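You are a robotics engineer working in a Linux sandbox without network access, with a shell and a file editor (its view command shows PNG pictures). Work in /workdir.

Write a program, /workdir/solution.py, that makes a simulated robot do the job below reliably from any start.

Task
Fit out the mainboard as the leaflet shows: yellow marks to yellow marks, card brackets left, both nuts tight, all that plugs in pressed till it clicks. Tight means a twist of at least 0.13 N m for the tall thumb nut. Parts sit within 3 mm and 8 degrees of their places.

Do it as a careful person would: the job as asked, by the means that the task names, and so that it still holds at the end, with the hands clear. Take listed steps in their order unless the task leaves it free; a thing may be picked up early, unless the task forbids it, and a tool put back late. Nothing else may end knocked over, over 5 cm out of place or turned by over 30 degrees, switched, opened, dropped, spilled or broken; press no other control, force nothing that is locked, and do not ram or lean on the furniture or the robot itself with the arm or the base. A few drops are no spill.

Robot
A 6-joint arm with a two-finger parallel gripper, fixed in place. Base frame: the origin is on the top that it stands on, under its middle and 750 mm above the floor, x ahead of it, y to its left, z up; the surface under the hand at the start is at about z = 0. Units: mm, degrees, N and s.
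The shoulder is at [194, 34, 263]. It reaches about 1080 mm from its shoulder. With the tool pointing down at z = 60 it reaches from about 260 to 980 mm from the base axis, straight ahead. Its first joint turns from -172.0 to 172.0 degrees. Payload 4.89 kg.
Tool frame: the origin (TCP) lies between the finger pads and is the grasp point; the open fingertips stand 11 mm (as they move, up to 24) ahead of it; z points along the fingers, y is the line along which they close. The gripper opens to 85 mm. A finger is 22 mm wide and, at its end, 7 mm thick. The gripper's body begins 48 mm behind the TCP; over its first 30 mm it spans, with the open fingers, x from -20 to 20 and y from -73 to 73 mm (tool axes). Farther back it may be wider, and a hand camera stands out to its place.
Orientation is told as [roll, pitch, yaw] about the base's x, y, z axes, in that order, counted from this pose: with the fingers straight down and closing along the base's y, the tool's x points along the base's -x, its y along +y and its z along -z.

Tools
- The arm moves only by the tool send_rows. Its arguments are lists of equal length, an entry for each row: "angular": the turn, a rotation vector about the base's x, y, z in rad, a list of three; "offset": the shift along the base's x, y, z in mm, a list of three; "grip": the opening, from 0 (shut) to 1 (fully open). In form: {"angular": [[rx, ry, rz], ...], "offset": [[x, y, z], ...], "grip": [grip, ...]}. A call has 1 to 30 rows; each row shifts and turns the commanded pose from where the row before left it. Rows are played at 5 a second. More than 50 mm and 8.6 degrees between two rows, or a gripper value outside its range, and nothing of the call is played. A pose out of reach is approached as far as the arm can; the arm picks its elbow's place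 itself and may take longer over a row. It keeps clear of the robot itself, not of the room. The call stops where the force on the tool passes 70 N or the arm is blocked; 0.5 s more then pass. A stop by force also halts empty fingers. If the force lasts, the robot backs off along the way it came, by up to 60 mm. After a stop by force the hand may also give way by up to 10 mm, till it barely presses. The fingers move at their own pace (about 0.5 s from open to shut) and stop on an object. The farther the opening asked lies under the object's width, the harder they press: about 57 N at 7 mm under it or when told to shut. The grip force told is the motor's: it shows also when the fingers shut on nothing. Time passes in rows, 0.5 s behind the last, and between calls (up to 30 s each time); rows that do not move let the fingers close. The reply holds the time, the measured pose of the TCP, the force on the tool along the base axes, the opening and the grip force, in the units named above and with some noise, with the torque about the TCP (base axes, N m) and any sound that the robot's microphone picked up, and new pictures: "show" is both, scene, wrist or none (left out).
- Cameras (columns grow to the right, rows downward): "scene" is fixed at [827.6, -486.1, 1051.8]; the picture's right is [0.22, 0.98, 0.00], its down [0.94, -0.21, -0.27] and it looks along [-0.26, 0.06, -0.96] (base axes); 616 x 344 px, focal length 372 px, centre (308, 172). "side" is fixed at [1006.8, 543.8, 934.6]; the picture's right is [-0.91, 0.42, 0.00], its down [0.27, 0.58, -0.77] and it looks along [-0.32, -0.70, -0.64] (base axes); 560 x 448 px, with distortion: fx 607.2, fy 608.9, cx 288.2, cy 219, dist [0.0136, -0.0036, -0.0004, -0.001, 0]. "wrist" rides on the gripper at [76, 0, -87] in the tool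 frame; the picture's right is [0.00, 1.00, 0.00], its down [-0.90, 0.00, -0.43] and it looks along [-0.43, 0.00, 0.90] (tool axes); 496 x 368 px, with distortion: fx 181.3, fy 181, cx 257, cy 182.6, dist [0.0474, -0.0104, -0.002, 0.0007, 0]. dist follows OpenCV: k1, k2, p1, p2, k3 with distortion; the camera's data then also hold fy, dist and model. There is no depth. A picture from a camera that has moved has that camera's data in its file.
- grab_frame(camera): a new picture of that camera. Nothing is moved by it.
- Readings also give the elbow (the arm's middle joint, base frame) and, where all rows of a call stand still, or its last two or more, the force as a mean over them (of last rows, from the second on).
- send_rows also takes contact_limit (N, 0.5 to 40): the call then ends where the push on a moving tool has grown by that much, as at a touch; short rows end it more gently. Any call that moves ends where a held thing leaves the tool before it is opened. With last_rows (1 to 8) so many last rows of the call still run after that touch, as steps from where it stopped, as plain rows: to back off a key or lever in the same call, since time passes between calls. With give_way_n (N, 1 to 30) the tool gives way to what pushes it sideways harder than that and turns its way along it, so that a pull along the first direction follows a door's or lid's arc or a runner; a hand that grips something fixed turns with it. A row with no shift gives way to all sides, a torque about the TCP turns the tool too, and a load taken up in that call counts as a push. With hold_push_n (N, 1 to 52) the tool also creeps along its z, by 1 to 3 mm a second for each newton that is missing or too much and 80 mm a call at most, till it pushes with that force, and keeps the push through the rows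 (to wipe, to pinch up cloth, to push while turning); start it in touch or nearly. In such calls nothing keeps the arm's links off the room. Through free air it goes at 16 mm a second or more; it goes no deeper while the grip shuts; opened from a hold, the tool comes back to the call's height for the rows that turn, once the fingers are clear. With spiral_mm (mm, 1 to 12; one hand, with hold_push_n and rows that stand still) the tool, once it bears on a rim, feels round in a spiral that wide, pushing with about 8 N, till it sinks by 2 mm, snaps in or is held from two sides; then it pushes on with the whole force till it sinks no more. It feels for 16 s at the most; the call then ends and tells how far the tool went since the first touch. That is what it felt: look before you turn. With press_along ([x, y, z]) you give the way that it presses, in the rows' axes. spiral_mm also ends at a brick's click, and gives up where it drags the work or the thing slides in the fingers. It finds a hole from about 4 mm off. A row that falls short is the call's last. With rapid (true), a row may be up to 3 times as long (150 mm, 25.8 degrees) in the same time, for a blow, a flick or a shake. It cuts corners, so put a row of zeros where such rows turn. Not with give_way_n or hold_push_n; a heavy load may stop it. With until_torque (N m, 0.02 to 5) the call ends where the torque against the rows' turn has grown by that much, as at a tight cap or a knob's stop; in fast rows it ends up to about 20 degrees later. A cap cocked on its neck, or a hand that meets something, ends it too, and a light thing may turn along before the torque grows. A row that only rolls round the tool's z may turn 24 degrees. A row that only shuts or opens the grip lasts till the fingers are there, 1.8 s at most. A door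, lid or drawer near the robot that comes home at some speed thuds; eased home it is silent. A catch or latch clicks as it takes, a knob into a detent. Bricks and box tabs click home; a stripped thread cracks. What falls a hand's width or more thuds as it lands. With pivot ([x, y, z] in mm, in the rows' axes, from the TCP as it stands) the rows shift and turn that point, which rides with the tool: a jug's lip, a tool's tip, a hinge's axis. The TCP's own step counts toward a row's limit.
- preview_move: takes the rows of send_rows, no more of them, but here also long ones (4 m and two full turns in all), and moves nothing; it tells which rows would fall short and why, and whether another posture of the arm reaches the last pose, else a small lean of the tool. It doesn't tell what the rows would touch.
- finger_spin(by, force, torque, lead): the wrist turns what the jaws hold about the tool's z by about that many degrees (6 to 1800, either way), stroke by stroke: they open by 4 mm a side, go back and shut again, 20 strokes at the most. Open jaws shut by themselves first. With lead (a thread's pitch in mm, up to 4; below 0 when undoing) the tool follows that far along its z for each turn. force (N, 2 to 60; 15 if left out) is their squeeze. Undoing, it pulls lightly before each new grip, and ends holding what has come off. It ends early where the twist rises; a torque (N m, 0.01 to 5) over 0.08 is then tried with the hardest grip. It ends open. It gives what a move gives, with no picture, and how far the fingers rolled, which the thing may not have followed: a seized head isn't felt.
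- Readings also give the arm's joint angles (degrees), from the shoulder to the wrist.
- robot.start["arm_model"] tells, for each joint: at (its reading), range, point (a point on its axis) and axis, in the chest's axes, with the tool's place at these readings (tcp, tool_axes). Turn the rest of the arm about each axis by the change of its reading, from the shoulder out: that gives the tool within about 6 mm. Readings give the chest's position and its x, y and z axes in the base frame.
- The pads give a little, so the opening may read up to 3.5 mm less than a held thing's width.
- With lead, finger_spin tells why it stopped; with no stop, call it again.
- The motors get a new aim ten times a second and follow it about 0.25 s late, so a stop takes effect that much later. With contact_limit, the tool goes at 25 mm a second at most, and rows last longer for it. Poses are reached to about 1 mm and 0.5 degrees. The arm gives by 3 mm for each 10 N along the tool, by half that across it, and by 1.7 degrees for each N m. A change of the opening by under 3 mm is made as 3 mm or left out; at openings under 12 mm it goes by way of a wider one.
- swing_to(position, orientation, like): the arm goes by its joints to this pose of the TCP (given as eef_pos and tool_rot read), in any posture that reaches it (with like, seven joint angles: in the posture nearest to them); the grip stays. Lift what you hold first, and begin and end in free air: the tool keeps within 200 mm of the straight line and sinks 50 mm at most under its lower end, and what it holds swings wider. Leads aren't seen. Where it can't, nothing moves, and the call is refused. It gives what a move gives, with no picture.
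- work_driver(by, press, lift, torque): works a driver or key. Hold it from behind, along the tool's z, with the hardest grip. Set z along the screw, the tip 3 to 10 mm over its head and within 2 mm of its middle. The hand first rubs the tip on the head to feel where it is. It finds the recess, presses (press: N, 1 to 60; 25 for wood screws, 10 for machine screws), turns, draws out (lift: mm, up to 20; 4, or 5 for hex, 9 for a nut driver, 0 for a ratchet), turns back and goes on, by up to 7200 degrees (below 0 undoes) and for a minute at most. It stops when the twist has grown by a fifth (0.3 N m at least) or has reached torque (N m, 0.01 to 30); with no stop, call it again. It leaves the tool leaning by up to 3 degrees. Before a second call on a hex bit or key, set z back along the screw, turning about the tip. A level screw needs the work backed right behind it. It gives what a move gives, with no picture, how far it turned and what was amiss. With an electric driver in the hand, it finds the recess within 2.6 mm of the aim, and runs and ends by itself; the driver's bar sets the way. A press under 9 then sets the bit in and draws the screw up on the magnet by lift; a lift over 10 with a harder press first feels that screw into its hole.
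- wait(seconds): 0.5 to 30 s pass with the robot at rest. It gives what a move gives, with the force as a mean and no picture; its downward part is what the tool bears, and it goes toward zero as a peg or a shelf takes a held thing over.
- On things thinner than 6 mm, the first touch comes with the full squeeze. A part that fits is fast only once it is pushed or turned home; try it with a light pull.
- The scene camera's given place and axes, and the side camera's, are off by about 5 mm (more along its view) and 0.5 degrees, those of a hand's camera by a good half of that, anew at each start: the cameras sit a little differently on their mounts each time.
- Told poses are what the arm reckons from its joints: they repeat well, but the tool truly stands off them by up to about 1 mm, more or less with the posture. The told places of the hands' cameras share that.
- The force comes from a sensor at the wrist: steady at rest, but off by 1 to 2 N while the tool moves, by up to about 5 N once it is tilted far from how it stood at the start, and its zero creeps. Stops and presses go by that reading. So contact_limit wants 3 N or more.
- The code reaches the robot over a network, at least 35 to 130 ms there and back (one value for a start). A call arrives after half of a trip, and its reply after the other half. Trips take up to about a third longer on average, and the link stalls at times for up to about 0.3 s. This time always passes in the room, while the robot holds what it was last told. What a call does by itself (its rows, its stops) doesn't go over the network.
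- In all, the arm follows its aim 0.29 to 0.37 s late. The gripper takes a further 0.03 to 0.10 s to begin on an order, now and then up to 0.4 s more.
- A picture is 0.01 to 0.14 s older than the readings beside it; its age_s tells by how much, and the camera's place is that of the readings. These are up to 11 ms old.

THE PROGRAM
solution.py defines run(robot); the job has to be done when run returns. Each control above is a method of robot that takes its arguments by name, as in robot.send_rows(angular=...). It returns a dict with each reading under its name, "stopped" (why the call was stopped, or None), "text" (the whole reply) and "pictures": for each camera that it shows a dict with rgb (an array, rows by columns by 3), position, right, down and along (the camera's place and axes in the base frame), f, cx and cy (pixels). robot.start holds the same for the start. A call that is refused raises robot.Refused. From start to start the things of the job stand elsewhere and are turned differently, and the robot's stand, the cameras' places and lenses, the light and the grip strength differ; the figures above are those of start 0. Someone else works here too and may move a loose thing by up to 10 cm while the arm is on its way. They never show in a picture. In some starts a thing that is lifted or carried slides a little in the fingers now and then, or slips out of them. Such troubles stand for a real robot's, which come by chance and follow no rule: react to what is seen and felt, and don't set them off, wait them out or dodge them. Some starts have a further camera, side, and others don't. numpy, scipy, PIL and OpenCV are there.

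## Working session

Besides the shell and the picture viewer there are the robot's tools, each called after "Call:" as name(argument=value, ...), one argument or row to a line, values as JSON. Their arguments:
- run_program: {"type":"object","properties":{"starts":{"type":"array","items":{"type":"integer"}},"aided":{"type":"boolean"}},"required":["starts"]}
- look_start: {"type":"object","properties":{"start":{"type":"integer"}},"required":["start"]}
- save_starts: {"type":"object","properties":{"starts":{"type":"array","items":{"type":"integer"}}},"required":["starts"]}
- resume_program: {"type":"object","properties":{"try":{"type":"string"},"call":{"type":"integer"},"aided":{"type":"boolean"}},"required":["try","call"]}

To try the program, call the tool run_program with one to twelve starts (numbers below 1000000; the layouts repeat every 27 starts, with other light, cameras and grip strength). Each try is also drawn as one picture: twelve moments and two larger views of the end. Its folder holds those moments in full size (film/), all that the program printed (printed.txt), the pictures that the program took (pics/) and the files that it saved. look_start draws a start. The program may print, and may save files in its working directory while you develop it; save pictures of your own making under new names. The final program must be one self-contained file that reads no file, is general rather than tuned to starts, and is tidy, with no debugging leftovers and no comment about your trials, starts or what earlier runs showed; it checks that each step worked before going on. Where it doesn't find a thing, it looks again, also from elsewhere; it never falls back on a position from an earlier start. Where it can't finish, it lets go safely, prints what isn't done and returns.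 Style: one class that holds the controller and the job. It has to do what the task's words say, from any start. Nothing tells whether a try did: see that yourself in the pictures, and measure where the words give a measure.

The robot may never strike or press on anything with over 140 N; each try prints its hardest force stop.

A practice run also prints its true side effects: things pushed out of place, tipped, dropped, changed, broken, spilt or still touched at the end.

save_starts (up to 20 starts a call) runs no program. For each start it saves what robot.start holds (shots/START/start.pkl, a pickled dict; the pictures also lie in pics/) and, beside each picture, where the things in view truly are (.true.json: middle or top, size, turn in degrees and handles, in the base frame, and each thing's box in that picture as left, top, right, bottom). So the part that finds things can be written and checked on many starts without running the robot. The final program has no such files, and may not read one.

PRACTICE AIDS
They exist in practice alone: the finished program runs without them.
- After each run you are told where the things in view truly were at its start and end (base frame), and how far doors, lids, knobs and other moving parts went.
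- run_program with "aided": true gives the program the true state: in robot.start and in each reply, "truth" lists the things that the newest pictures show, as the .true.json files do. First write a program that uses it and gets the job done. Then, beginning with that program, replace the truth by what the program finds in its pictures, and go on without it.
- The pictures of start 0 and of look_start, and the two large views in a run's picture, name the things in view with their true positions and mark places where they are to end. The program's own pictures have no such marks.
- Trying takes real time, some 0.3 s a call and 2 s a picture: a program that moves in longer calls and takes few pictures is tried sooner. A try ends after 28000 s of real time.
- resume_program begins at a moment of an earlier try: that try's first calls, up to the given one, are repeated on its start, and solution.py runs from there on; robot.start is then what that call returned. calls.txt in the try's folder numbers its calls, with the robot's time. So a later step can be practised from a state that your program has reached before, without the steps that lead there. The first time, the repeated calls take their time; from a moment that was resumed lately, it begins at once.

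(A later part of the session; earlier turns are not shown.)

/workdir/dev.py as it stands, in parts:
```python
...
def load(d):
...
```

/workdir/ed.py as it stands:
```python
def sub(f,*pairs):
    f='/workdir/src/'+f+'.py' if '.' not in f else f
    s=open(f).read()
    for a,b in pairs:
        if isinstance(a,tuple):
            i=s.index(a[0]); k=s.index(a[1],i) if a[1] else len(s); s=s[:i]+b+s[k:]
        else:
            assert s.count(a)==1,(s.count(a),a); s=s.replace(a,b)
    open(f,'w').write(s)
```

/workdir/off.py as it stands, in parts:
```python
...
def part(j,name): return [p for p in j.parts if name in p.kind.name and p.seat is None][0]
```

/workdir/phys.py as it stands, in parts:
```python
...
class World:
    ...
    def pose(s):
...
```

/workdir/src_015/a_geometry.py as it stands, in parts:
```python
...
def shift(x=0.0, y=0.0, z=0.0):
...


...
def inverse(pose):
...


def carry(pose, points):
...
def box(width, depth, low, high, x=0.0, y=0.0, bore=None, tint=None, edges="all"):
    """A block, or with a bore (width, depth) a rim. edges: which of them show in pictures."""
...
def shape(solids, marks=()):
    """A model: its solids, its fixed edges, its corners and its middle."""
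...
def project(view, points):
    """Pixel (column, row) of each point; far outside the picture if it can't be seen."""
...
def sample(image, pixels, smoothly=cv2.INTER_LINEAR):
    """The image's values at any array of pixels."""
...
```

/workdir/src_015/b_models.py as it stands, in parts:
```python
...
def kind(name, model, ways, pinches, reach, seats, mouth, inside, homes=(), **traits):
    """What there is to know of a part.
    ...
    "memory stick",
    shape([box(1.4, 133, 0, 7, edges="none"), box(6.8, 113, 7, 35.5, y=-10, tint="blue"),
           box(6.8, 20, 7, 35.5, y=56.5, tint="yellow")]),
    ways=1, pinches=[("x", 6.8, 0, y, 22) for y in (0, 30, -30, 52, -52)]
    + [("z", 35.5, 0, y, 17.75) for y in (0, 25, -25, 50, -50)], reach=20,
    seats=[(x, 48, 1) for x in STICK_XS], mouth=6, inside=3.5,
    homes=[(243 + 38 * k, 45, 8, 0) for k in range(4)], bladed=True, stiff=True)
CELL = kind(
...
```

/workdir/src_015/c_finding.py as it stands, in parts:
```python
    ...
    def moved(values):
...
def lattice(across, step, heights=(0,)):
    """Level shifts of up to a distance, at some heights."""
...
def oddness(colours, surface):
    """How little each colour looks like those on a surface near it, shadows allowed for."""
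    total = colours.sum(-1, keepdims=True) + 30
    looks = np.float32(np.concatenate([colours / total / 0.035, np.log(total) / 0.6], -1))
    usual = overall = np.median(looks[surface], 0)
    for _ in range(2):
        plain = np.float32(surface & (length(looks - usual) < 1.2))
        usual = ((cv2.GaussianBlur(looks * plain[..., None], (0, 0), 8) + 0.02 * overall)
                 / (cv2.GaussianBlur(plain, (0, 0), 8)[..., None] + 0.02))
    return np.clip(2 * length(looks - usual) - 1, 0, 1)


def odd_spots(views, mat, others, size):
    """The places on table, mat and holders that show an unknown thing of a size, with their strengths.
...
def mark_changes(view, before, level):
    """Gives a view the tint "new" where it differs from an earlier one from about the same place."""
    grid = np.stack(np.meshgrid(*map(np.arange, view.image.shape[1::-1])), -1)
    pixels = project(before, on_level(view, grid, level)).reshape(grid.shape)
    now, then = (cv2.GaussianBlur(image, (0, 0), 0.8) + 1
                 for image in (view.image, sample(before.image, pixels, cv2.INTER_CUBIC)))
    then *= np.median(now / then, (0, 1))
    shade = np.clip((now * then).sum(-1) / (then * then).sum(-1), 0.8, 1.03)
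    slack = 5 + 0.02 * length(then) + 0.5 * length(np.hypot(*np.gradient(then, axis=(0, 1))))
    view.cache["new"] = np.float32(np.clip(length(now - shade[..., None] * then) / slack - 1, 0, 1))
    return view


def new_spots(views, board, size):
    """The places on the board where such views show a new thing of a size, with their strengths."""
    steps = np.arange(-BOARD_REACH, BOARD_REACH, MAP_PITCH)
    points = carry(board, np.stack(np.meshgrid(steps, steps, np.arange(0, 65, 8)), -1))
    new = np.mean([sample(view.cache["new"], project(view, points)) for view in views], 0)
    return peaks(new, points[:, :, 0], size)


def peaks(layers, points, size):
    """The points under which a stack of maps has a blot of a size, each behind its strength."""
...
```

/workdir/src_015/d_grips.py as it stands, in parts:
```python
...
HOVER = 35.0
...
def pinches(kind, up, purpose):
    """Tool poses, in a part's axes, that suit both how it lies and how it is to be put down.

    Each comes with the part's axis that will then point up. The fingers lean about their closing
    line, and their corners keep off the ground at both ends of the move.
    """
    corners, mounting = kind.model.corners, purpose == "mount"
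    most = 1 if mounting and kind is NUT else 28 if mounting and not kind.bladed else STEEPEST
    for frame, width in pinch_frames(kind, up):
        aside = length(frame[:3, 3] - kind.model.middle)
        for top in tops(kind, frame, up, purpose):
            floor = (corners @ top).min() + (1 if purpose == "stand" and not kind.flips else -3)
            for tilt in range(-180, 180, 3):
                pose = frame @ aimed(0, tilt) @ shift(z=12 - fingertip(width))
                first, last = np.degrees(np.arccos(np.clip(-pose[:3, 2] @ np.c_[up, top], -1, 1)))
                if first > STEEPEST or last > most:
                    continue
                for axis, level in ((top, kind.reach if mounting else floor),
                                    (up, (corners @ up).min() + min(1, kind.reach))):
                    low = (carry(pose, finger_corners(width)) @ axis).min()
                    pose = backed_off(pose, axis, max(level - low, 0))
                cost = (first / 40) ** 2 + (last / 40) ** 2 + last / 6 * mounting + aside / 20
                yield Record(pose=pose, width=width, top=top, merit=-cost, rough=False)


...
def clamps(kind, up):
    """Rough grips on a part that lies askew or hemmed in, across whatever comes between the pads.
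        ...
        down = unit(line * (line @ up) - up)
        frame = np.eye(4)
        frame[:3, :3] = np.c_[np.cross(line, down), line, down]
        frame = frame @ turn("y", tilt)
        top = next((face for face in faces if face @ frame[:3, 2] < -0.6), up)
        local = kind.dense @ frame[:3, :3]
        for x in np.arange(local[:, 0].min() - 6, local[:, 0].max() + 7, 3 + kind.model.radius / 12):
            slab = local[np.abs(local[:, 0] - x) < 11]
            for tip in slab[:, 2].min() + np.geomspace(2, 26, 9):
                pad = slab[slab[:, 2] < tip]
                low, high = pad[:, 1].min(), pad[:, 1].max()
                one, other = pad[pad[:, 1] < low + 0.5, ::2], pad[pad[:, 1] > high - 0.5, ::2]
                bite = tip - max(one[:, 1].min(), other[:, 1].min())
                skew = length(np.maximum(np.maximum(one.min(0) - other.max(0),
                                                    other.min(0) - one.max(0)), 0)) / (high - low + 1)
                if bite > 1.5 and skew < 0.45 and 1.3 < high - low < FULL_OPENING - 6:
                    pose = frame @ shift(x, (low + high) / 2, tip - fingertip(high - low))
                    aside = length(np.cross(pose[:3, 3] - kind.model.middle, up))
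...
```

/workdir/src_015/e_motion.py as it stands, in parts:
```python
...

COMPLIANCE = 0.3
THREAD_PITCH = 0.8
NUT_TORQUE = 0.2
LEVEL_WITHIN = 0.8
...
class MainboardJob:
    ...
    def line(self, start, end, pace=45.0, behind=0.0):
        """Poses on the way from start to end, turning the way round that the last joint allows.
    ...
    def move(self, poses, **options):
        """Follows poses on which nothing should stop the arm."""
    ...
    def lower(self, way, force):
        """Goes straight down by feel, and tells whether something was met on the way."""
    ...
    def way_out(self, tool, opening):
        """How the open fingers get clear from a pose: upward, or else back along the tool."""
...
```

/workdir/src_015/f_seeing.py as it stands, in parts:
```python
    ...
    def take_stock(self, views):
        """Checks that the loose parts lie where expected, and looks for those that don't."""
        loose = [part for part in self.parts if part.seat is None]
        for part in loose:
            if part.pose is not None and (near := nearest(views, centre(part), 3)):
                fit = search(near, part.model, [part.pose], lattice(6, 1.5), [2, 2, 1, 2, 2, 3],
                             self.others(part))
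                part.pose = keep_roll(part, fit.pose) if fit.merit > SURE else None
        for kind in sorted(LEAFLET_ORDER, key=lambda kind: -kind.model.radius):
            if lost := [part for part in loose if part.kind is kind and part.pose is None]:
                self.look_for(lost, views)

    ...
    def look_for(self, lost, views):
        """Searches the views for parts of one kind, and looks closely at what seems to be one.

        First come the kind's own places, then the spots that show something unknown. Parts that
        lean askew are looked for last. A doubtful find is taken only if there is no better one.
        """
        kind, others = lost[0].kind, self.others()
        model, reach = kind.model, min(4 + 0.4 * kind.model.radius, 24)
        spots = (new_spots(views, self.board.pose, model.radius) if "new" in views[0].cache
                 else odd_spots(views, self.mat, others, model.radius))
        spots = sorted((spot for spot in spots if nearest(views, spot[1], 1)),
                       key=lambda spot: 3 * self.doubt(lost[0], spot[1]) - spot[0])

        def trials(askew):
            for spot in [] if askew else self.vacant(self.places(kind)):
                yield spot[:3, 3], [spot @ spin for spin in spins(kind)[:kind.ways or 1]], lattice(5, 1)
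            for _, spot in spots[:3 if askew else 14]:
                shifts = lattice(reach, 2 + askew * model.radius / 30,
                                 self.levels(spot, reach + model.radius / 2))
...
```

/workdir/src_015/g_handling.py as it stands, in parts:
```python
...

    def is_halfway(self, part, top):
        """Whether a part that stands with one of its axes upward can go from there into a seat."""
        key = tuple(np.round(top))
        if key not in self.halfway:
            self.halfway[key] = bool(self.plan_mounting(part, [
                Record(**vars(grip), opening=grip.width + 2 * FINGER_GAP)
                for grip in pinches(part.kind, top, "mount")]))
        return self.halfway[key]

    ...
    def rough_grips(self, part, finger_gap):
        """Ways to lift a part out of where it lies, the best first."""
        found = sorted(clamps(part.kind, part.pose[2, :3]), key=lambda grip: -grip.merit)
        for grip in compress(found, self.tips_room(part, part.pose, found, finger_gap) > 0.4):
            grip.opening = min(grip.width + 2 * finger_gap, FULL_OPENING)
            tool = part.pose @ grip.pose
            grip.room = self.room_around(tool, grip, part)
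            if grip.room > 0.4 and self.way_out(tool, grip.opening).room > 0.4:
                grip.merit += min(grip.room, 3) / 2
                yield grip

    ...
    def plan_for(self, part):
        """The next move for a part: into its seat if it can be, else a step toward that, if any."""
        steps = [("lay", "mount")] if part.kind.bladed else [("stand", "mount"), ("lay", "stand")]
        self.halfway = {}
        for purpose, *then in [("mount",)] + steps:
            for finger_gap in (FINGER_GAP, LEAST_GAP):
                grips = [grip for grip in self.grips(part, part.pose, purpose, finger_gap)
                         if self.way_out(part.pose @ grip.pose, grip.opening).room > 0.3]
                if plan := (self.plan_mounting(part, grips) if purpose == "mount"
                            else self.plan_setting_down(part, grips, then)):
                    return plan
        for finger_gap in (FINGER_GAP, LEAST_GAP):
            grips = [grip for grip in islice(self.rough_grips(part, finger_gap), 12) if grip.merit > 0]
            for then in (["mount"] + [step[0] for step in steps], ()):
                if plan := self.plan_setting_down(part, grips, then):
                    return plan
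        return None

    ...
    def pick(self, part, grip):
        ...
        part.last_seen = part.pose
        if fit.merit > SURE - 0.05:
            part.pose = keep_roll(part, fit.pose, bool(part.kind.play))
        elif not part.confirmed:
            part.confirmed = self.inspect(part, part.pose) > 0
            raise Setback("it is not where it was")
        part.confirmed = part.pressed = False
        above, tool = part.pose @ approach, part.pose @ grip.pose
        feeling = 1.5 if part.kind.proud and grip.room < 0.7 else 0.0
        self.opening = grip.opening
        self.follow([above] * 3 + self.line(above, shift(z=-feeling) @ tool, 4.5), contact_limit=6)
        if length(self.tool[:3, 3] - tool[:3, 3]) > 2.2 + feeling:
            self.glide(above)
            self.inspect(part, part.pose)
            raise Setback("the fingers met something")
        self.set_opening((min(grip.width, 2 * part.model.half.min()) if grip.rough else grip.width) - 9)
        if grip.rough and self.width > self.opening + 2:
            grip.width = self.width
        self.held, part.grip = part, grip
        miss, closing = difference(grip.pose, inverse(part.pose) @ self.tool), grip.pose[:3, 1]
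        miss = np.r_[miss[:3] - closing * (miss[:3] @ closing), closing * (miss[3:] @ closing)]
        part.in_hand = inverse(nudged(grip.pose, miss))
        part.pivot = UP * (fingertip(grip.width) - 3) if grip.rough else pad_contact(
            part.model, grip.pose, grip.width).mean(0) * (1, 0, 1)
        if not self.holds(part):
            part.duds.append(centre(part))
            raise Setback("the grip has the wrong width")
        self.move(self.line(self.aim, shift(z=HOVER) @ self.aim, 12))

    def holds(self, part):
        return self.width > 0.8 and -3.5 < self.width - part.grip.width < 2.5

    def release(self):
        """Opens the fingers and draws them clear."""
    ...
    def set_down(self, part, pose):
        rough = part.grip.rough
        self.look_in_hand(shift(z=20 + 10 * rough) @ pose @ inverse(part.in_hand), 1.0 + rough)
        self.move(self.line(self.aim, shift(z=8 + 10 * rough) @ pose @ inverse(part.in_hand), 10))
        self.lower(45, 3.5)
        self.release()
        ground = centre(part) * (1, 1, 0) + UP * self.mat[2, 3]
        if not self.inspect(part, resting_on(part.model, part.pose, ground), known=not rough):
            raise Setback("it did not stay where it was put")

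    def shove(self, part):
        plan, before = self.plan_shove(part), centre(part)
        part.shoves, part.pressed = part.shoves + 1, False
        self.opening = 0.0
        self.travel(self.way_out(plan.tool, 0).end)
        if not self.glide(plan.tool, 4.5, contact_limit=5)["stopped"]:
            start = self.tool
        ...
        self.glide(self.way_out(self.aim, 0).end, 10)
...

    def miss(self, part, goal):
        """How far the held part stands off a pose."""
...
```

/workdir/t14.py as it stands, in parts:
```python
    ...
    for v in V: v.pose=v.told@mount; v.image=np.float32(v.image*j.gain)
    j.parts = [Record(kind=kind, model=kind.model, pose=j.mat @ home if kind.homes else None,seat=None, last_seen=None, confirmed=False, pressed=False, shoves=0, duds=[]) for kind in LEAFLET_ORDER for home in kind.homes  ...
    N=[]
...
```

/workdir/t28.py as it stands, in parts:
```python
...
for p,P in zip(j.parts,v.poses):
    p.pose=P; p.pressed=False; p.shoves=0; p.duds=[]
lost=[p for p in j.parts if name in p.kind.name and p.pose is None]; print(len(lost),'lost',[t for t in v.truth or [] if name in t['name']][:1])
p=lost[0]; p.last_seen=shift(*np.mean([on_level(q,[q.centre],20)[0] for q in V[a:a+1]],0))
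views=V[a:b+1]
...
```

```bash
cd /workdir && export OMP_NUM_THREADS=1 && python - <<'E'
from ed import sub
sub('b_models',
('''    shape([box(1.4, 133, 0, 7, edges="none"), box(6.8, 113, 7, 35.5, y=-10, tint="blue"),
           box(6.8, 20, 7, 35.5, y=56.5, tint="yellow")]),''','''    shape([box(1.4, 52.2, 0, 7, y=-40.4, tint="yellow"), box(1.4, 76.2, 0, 7, y=28.4, tint="yellow"),
           box(6.8, 113, 7, 35.5, y=-10, tint="blue"), box(6.8, 20, 7, 35.5, y=56.5, tint="yellow")]),'''),
('''for y in (0, 25, -25, 50, -50)], reach=20,''','''for y in (10, 30, -35, 50, -50)], reach=20,'''),
('''for k in range(4)], bladed=True, stiff=True)''','''for k in range(4)], bladed=True, stiff=True, gap=-0.1)'''))
sub('c_finding',
('''(then * then).sum(-1), 0.8, 1.03)''','''(then * then).sum(-1), 0.78, 1.12)'''),
('''    new = np.mean([sample(view.cache["new"], project(view, points)) for view in views], 0)
    return peaks(new, points[:, :, 0], size)''','''    new = np.mean([sample(ndimage.grey_opening(view.cache["new"], 3), project(view, points))
                   for view in views], 0)
    return peaks(new, points[:, :, 0], size)'''))
sub('d_grips',
('''(up, (corners @ up).min() + min(1, kind.reach))):''','''(up, (corners @ up).min() + (-3 if kind.bladed else min(1, kind.reach)))):'''),
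('''            for tip in slab[:, 2].min() + np.geomspace(2, 26, 9):
''','''            for tip in slab[:, 2].min() + np.r_[np.geomspace(2, 26, 9), np.clip(np.ptp(slab[:, 2]) - 0.6, 2, 30)]:
'''))
sub('f_seeing',
('''lattice(6, 1.5), [2, 2, 1, 2, 2, 3],''','''lattice(6, 1.5), [2, 2, 0.5, 0.5, 0.5, 3],'''),
('''pressed=False, shoves=0, duds=[])''','''pressed=False, shoves=0, duds=[],
                             fumbles=[])'''),
('''        spots = (new_spots(views, self.board.pose, model.radius) if "new" in views[0].cache
                 else odd_spots(views, self.mat, others, model.radius))
''','''        if "new" not in views[0].cache:
            spots = odd_spots(views, self.mat, others, model.radius)
        elif not (spots := new_spots(views, self.board.pose, model.radius)):
            return
'''))
sub('g_handling',
('''    def is_halfway(self''','''    def fumbled(self, part, grip):
        """How often a grip like this one has failed on the part since it was last moved."""
        return sum(abs(grip.width - other.width) < 2 and abs(grip.pose[:3, 1] @ other.pose[:3, 1]) > 0.97
                   for other in part.fumbles)

    def is_halfway(self'''),
('''        found = sorted(clamps(part.kind, part.pose[2, :3]), key=lambda grip: -grip.merit)
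        for grip in compress''','''        found = list(clamps(part.kind, part.pose[2, :3]))
        for grip in found:
            grip.merit -= 1.8 * self.fumbled(part, grip)
        found.sort(key=lambda grip: -grip.merit)
        for grip in compress'''),
('''                         if self.way_out(part.pose @ grip.pose, grip.opening).room > 0.3]''','''                         if self.fumbled(part, grip) < 3
                         and self.way_out(part.pose @ grip.pose, grip.opening).room > 0.3]'''),
('''        feeling = 1.5 if part.kind.proud and grip.room < 0.7 else 0.0
        self.opening = grip.opening
''','''        feeling = 1.5 if part.kind.gap < 0 and grip.room < 0.7 and not grip.rough else 0.0
        self.opening = grip.opening
        part.fumbles.append(Record(**vars(grip)))
'''),
('''        self.move(self.line(self.aim, shift(z=HOVER) @ self.aim, 12))

''','''        self.move(self.line(self.aim, shift(z=HOVER) @ self.aim, 12))
        part.fumbles = []

'''),
('''(min(grip.width, 2 * part.model.half.min()) if grip.rough else grip.width) - 9)''','''(min(grip.width, 2 * part.model.half.min()) if grip.rough else grip.width) - SQUEEZE)'''),
('''        self.lower(45, 3.5)
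        self.release()
''','''        for _ in range(2):
            self.lower(45, 3.5)
            if self.miss(part, pose)[2] < 3:
                break
        self.release()
'''),
('''        part.shoves, part.pressed = part.shoves + 1, False
''','''        part.shoves, part.pressed, part.fumbles = part.shoves + 1, False, []
'''))
sub('e_motion',('COMPLIANCE = 0.3\n','COMPLIANCE = 0.3\nSQUEEZE = 9.0\n'))
import re
for f in ('t11.py','t14.py','t28.py'):
    s=open(f).read().replace('duds=[])','duds=[], fumbles=[])').replace('p.duds=[]','p.duds=[]; p.fumbles=[]'); open(f,'w').write(s)
E
grep -n "def miss" -A3 src/g_handling.py; python - <<'E'
from off import *
for d,a,b in (('015_start2',41,44),('015_start9',38,41),('015_start7',41,44),('015_start7',41,90)):
    V,x=load(d); vs=[mark_changes(V[b+k],V[a+k],V[b].board[2,3]) for k in (0,1)]
    print(d,[(round(float(s),2),carry(inverse(V[b].mat),p).round()[:2].tolist()) for s,p in new_spots(vs,V[b].board,12)])
E
timeout 400 python t25.py stick 12 0 2
```

```text
283:    def miss(self, part, goal):
284-        """How far the held part stands off a pose."""
285-        return (self.tool @ part.in_hand - goal)[:3, 3]
286-
015_start2 [(0.41, [-92.0, -148.0]), (0.16, [-70.0, -143.0]), (0.36, [-90.0, -128.0]), (0.48, [-150.0, -26.0])]
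015_start9 [(0.22, [112.0, -150.0])]
015_start7 [(0.28, [-73.0, -143.0]), (0.17, [-150.0, -100.0]), (0.19, [-150.0, -53.0]), (0.22, [-143.0, 2.0]), (1.0, [17.0, 17.0]), (0.23, [-150.0, 35.0]), (0.18, [-143.0, 52.0]), (1.0, [17.0, 57.0]), (0.18, [-150.0, 62.0]), (1.0, [17.0, 102.0]), (0.21, [-145.0, 105.0])]
015_start7 [(0.21, [-73.0, -150.0]), (0.16, [-73.0, -130.0]), (0.13, [-70.0, -113.0]), (1.0, [147.0, 12.0]), (0.99, [147.0, 30.0]), (1.0, [147.0, 52.0]), (1.0, [147.0, 75.0]), (1.0, [147.0, 92.0])]
ok  0.40 memory  mat L108  S[52>42 a4]L90 M[54>36 a246] 22s
ok  0.52 memory  board L59  R[42>30 m0.4]L90 S[48>42 a10]L90 M[45>45 a236] 8s
ok  2.40 memory  mat L59  R[31>0 m2.0]L90 S[48>42 a10]L90 M[54>36 a246] 10s
ok  2.60 boot st mat L108  M[54>54 a198] 0s
```

```bash
cd /workdir; ls; wc -l src/*; cat build.sh; cat x5.py; cat x4.py; cat hook.py
```

```text
__pycache__
ba.py
ba1.py
build.sh
cal.pkl
cal6.pkl
d6.py
dev.py
dr.py
ed.py
fake.py
fuzz.py
hook.py
lg.py
m1.py
m2.py
m3.py
m4.py
m5.py
m6.py
m7.py
m8.py
mkdrops.py
off.py
pfit.py
phys.py
pics
rect.py
rend.py
runs
sf.py
sheet.py
shots
solution.py
src
src_013
src_014
src_015
start0
sumr.py
sv.py
t1.py
t10.py
t11.py
t12.py
t13.py
t14.py
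t15.py
t16.py
t17.py
t18.py
t19.py
t2.py
t20.py
t21.py
t22.py
t23.py
t24.py
t25.py
t26.py
t27.py
t28.py
t29.py
t3.py
t4.py
t5.py
t6.py
t7.py
t8.py
t9.py
tmp
up.py
v
x1.py
x2.py
x3.py
x4.py
x5.py
xlib.py
   397 src/a_geometry.py
   235 src/b_models.py
   417 src/c_finding.py
   134 src/d_grips.py
   172 src/e_motion.py
   309 src/f_seeing.py
   496 src/g_handling.py
  2160 total
#!/bin/bash
# build.sh            -> clean solution.py ; build.sh file.py -> solution.py with that dev script appended
cd /workdir; cat src/*.py > solution.py
if [ -n "$1" ]; then printf '\n\nexec(compile(open("/workdir/hook.py").read(),"hook.py","exec"))\n' >> solution.py; cat $1 >> solution.py; fi
python -m py_compile solution.py
# forced drops on chosen parts; PLAN maps the start's board position to the part numbers to do
ATTEMPTS=8
PLAN={2:[100,101,2,103,104,107,116],7:[108,109,112,114,16],9:[115,16,117,118,119],39:[0,1,2,3,4,105,113,108,116]}
import os
START=int(os.getcwd().split('start')[-1]); RNG=np.random.default_rng(START)
DROP=dict(left=None)
_follow=MainboardJob.follow
def follow(self,poses,rest=0,show='none',**k):
    poses=list(poses)
    if DROP['left'] is not None and self.held and not k and sys._getframe(2).f_code.co_name=='travel' and len(poses)>2:
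        n=max(1,min(int(DROP['left']*len(poses)),len(poses)-2)); DROP['left']=None
        path=[self.aim]+poses[:n+2]; rows=np.array([difference(a,b) for a,b in zip(path,path[1:])]); g=[self.opening/85]*n+[min(self.width+9,85)/85]*2
        for a in range(0,len(rows),30): r=self.note(self.robot.send_rows(angular=np.radians(rows[a:a+30,3:]).tolist(),offset=rows[a:a+30,:3].tolist(),grip=g[a:a+30],show='none'))
        self.aim=self.tool; _follow(self,[],rest=1); L('FORCED DROP',self.held.kind.name,carry(inverse(self.mat)@self.tool@self.held.in_hand,self.held.model.middle).round())
        r=_follow(self,[],rest=2); r['stopped']='the held thing left the tool'; return r
    return _follow(self,poses,rest,show,**k)
MainboardJob.follow=follow
import sys
def run(robot):
    j=MainboardJob(robot)
    try:
        j.get_bearings(); save_state(j)
        for p in j.parts: L('STOCK',p.kind.name,None if p.pose is None else desc(inverse(j.mat)@p.pose))
        for n in PLAN[START]:
            p=j.parts[abs(n)%100]; DROP['left']=RNG.uniform(.15,1) if n>=100 else None
            L('=====',p.kind.name)
            try: j.install(p)
            except Setback as e:
                print('FAILED',e)
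                try: j.let_go()
                except Setback: pass
            save_state(j); save_views()
        j.glide(j.lifted(j.aim,260))
    except Exception: L(traceback.format_exc()); print(traceback.format_exc()[-600:])
    save_views()
ATTEMPTS=6
def run(robot):
    j=MainboardJob(robot)
    try:
        j.get_bearings(); save_state(j)
        for p in j.parts: L('STOCK',p.kind.name,None if p.pose is None else desc(inverse(j.mat)@p.pose))
        for p in j.parts:
            L('=====',p.kind.name)
            try: j.install(p)
            except Setback as e:
                print('FAILED',e)
                try: j.let_go()
                except Setback: pass
            save_state(j); save_views()
        j.glide(j.lifted(j.aim,260))
    except Exception: L(traceback.format_exc()); print(traceback.format_exc()[-600:])
    save_views()
# dev only: records views, logs fits and stops, keeps the job's state for resuming
import pickle, time, json, os, traceback
VIEWS=[]; T0=time.time(); LOGF=open('log.txt','w'); CALLS=[0]; CLOCK=[0]; JOB=[None]
def L(*a):
    print(f'[{CALLS[0]} {CLOCK[0]:.0f}s]',*a,file=LOGF,flush=True)
def desc(T): return f"{np.round(T[:3,3],2)} yaw {heading(T[:3,0]):.1f} lean {lean(T):.1f}"
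def dd(a,b): return np.round(difference(a,b),2).tolist()
np.set_printoptions(suppress=True,linewidth=200)
def mname(m): return ([k.name for k in LEAFLET_ORDER if k.model is m]+['board' if m is BOARD else 'other'])[0]
def rel():
    j=JOB[0]; P=getattr(j,'_place',None)
    if P is None or not j.held: return ''
    d=difference(P,j.tool@j.held.in_hand); return f'REL {d[:3].round(2)} {d[3:].round(1)}'
class Spy:
    def __init__(s,r): s.r=r; s.start=r.start; s.Refused=r.Refused; s.truth=r.start.get('truth')
    def __getattr__(s,n):
        def call(**k):
            CALLS[0]+=1
            try: r=getattr(s.r,n)(**k)
            except s.Refused as e: L('REFUSED',n,e); raise
            CLOCK[0]=r.get('clock',0)
            o={a:b for a,b in k.items() if a not in('angular','offset','grip','show','press_along')}
            extra={a:b for a,b in r.items() if a not in s.start and a not in('stopped','text','pictures','truth')}
            if 'eef_pos' in r and (o or r.get('stopped') or extra):
                JOB[0].note(r); L('  ',n if n!='send_rows' else '',o,'->',r.get('stopped'),rel() or r['eef_pos'],'F',r['wrist_force'],'T',r['ft_torque'],'w',r['grip_width'],extra or '')
                if n=='finger_spin': L(r['text'][:600].replace('\n',' | '))
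            if r.get('truth'): s.truth=r['truth']
            s.last=r
            return r
        return call
_look=MainboardJob.look_from
def _hooked(self,tool):
    v=_look(self,tool); VIEWS.append(dict(tag=getattr(self,'tag',''),told=v.told,pose=v.pose,tool=v.tool,width=self.width,focal=v.focal,centre=v.centre,distortion=v.distortion,image=cv2.imencode('.png',np.clip(v.image,0,255).astype(np.uint8))[1],call=CALLS[0],poses=[p.pose for p in self.parts],board=self.board.pose,mat=self.mat,truth=self.robot.truth)); v.number=len(VIEWS)-1
    return v
MainboardJob.look_from=_hooked
FITS=[]; DEPTH=[0]
_search,_fit=search,fit_edges
def _logfit(w,views,model,start,f):
    ns=[getattr(v,'number',-1) for v in views]; FITS.append(dict(kind=mname(model),views=ns,pose=f.pose,start=start,score=f.score,merit=getattr(f,'merit',None),who=w))
    L('    ',w,len(FITS)-1,mname(model),'v',ns[:4],f'score {f.score:.2f} seen {f.seen:.0f}',f'merit {f.merit:.2f} e{f.edges:.2f} c{f.colours:.2f}' if hasattr(f,'merit') else '',dd(start@shift(*model.middle),f.pose@shift(*model.middle)),f'lean {lean(f.pose):.1f}')
def search(views,model,poses,*a,**k):
    DEPTH[0]+=1
    try: f=_search(views,model,poses,*a,**k)
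    finally: DEPTH[0]-=1
    if not DEPTH[0]: _logfit('search',views,model,poses[0],f)
    return f
def fit_edges(views,model,pose,*a,**k):
    f=_fit(views,model,pose,*a,**k)
    if not DEPTH[0]: _logfit('fit',views,model,pose,f)
    return f
_cal=calibrate
def calibrate(*a):
    DEPTH[0]+=1; c=_cal(*a); DEPTH[0]-=1; L('calibrated',round(c.score,2),dd(np.eye(4),c.mount),desc(c.pose)); return c
def _trace(name,show,after=None):
    f=getattr(MainboardJob,name)
    def g(self,*a,**k):
        if show: L('>',name,show(self,*a,**k))
        r=f(self,*a,**k)
        if after: L('<',name,after(self,r,*a,**k))
        return r
    setattr(MainboardJob,name,g)
def tru(j,p):
    t=[t for t in j.robot.truth or [] if t['name']==p.kind.name]
    if not t or p.pose is None: return ''
    t=min(t,key=lambda t:length(t['centre']-centre(p))); return f"TRUE-EST {(t['centre']-centre(p)).round(1)} tilt {t['tilt']} yaw {t['yaw']} (est {heading(p.pose[:3,0]):.0f})"
def _ins(j,p,seat): j._place=j.board.pose@seat; return ''
def _rel(j): s=rel(); j._place=None; return s+f' w {j.width}'
_trace('pick',lambda j,p,g:f'{p.kind.name} at {carry(inverse(j.mat),centre(p)).round(1)} lean {lean(p.pose):.0f} tilt {180-lean(p.pose@g.pose):.0f} {"ROUGH " if g.rough else ""}w {g.width:.1f} area {len(pad_contact(p.model,g.pose,g.width))/4:.0f} room {g.room:.1f}',lambda j,r,p,g:f'w {j.width} of {g.width} {tru(j,p)}')
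_trace('set_down',lambda j,p,P:f'at {carry(inverse(j.mat),P[:3,3]).round(1)} lean {lean(P):.0f} w {j.width}')
_trace('mount_part',lambda j,p,s:f'tilt {180-lean(j.board.pose@s@inverse(p.in_hand)):.0f} w {j.width} seat {s[:2,3]} spin {heading(s[:3,0]):.0f}')
_trace('insert',_ins); _trace('release',_rel); _trace('press_home',lambda j,p:f'seat z {p.pose[2,3]:.2f} top+tip {p.pose[2,3]+p.model.corners[:,2].max()+fingertip(0):.2f}',lambda j,r,p:f'height {r:.2f} clicked {j.clicked}')
_trace('line_up',None,lambda j,r,p,g:rel()); _trace('let_go',lambda j:f'held {j.held and j.held.kind.name} w {j.width}'); _trace('find_again',lambda j,p:p.kind.name)
_trace('sits',None,lambda j,r,p,s:f'{r} clicked {j.clicked} {tru(j,p)}'); _trace('is_caught',None,lambda j,r:r); _trace('tighten',None,lambda j,r,*a:r)
_trace('inspect',lambda j,p,P,known=False:f'{p.kind.name} at {carry(inverse(j.mat)@P,p.model.middle).round(1)} lean {lean(P):.0f} known {known}',lambda j,r,p,*a,**k:f'{r:.2f} '+(f'lean {lean(p.pose):.0f} '+tru(j,p) if r else ''))
_trace('shove',lambda j,p:p.kind.name); _trace('make_sure',None,lambda j,r,p,*a:f'HOME {tru(j,p)}'); _trace('look_under',lambda j,*a:'')
_trace('plan_for',None,lambda j,r,p:f'cpu {time.process_time():.0f}')
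_fih=fit_in_hand
def fit_in_hand(view,model,pose,*a,**k):
    DEPTH[0]+=1
    try: f=_fih(view,model,pose,*a,**k)
    finally: DEPTH[0]-=1
    _logfit('inhand',[view],model,pose,f); return f
_psu=plus_side_up
def plus_side_up(views,pose):
    r=_psu(views,pose); L('plus side up',lean(r)<90); return r
_init=Setback.__init__
def _sb(self,*a): L('SETBACK',*a); _init(self,*a)
Setback.__init__=_sb
_ji=MainboardJob.__init__
def _jinit(self,robot): JOB[0]=self; _ji(self,Spy(robot))
MainboardJob.__init__=_jinit
def save_state(j):
    d={k:v for k,v in j.__dict__.items() if k not in('robot','parts','fixtures','board','held','tool','width','force','board_pictures')}
    d['_parts']=[{k:v for k,v in p.__dict__.items() if k not in('kind','model')}|{'name':p.kind.name} for p in j.parts]; d['_board']=j.board.pose
    d['_held']=[k for k,p in enumerate(j.parts) if p is j.held]
    os.makedirs('states',exist_ok=True); pickle.dump(d,open(f'states/{CALLS[0]}.pkl','wb')); L('STATE',CALLS[0],f'wall {time.time()-T0:.0f}s cpu {time.process_time():.0f}s')
def load_state(j,f):
    d=pickle.load(open(f,'rb')); K={k.name:k for k in LEAFLET_ORDER}; CALLS[0]=int(os.path.basename(f)[:-4])
    j.parts=[Record(kind=K[p['name']],model=K[p['name']].model,**{k:v for k,v in p.items() if k!='name'}) for p in d.pop('_parts')]; j.board.pose=d.pop('_board')
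    for k in d.pop('_held'): j.held=j.parts[k]
    j.__dict__.update(d); j.furnish(j.mat)
def save_views(extra=None):
    pickle.dump(dict(views=VIEWS,extra=extra,fits=FITS),open('views.pkl','wb'))
```

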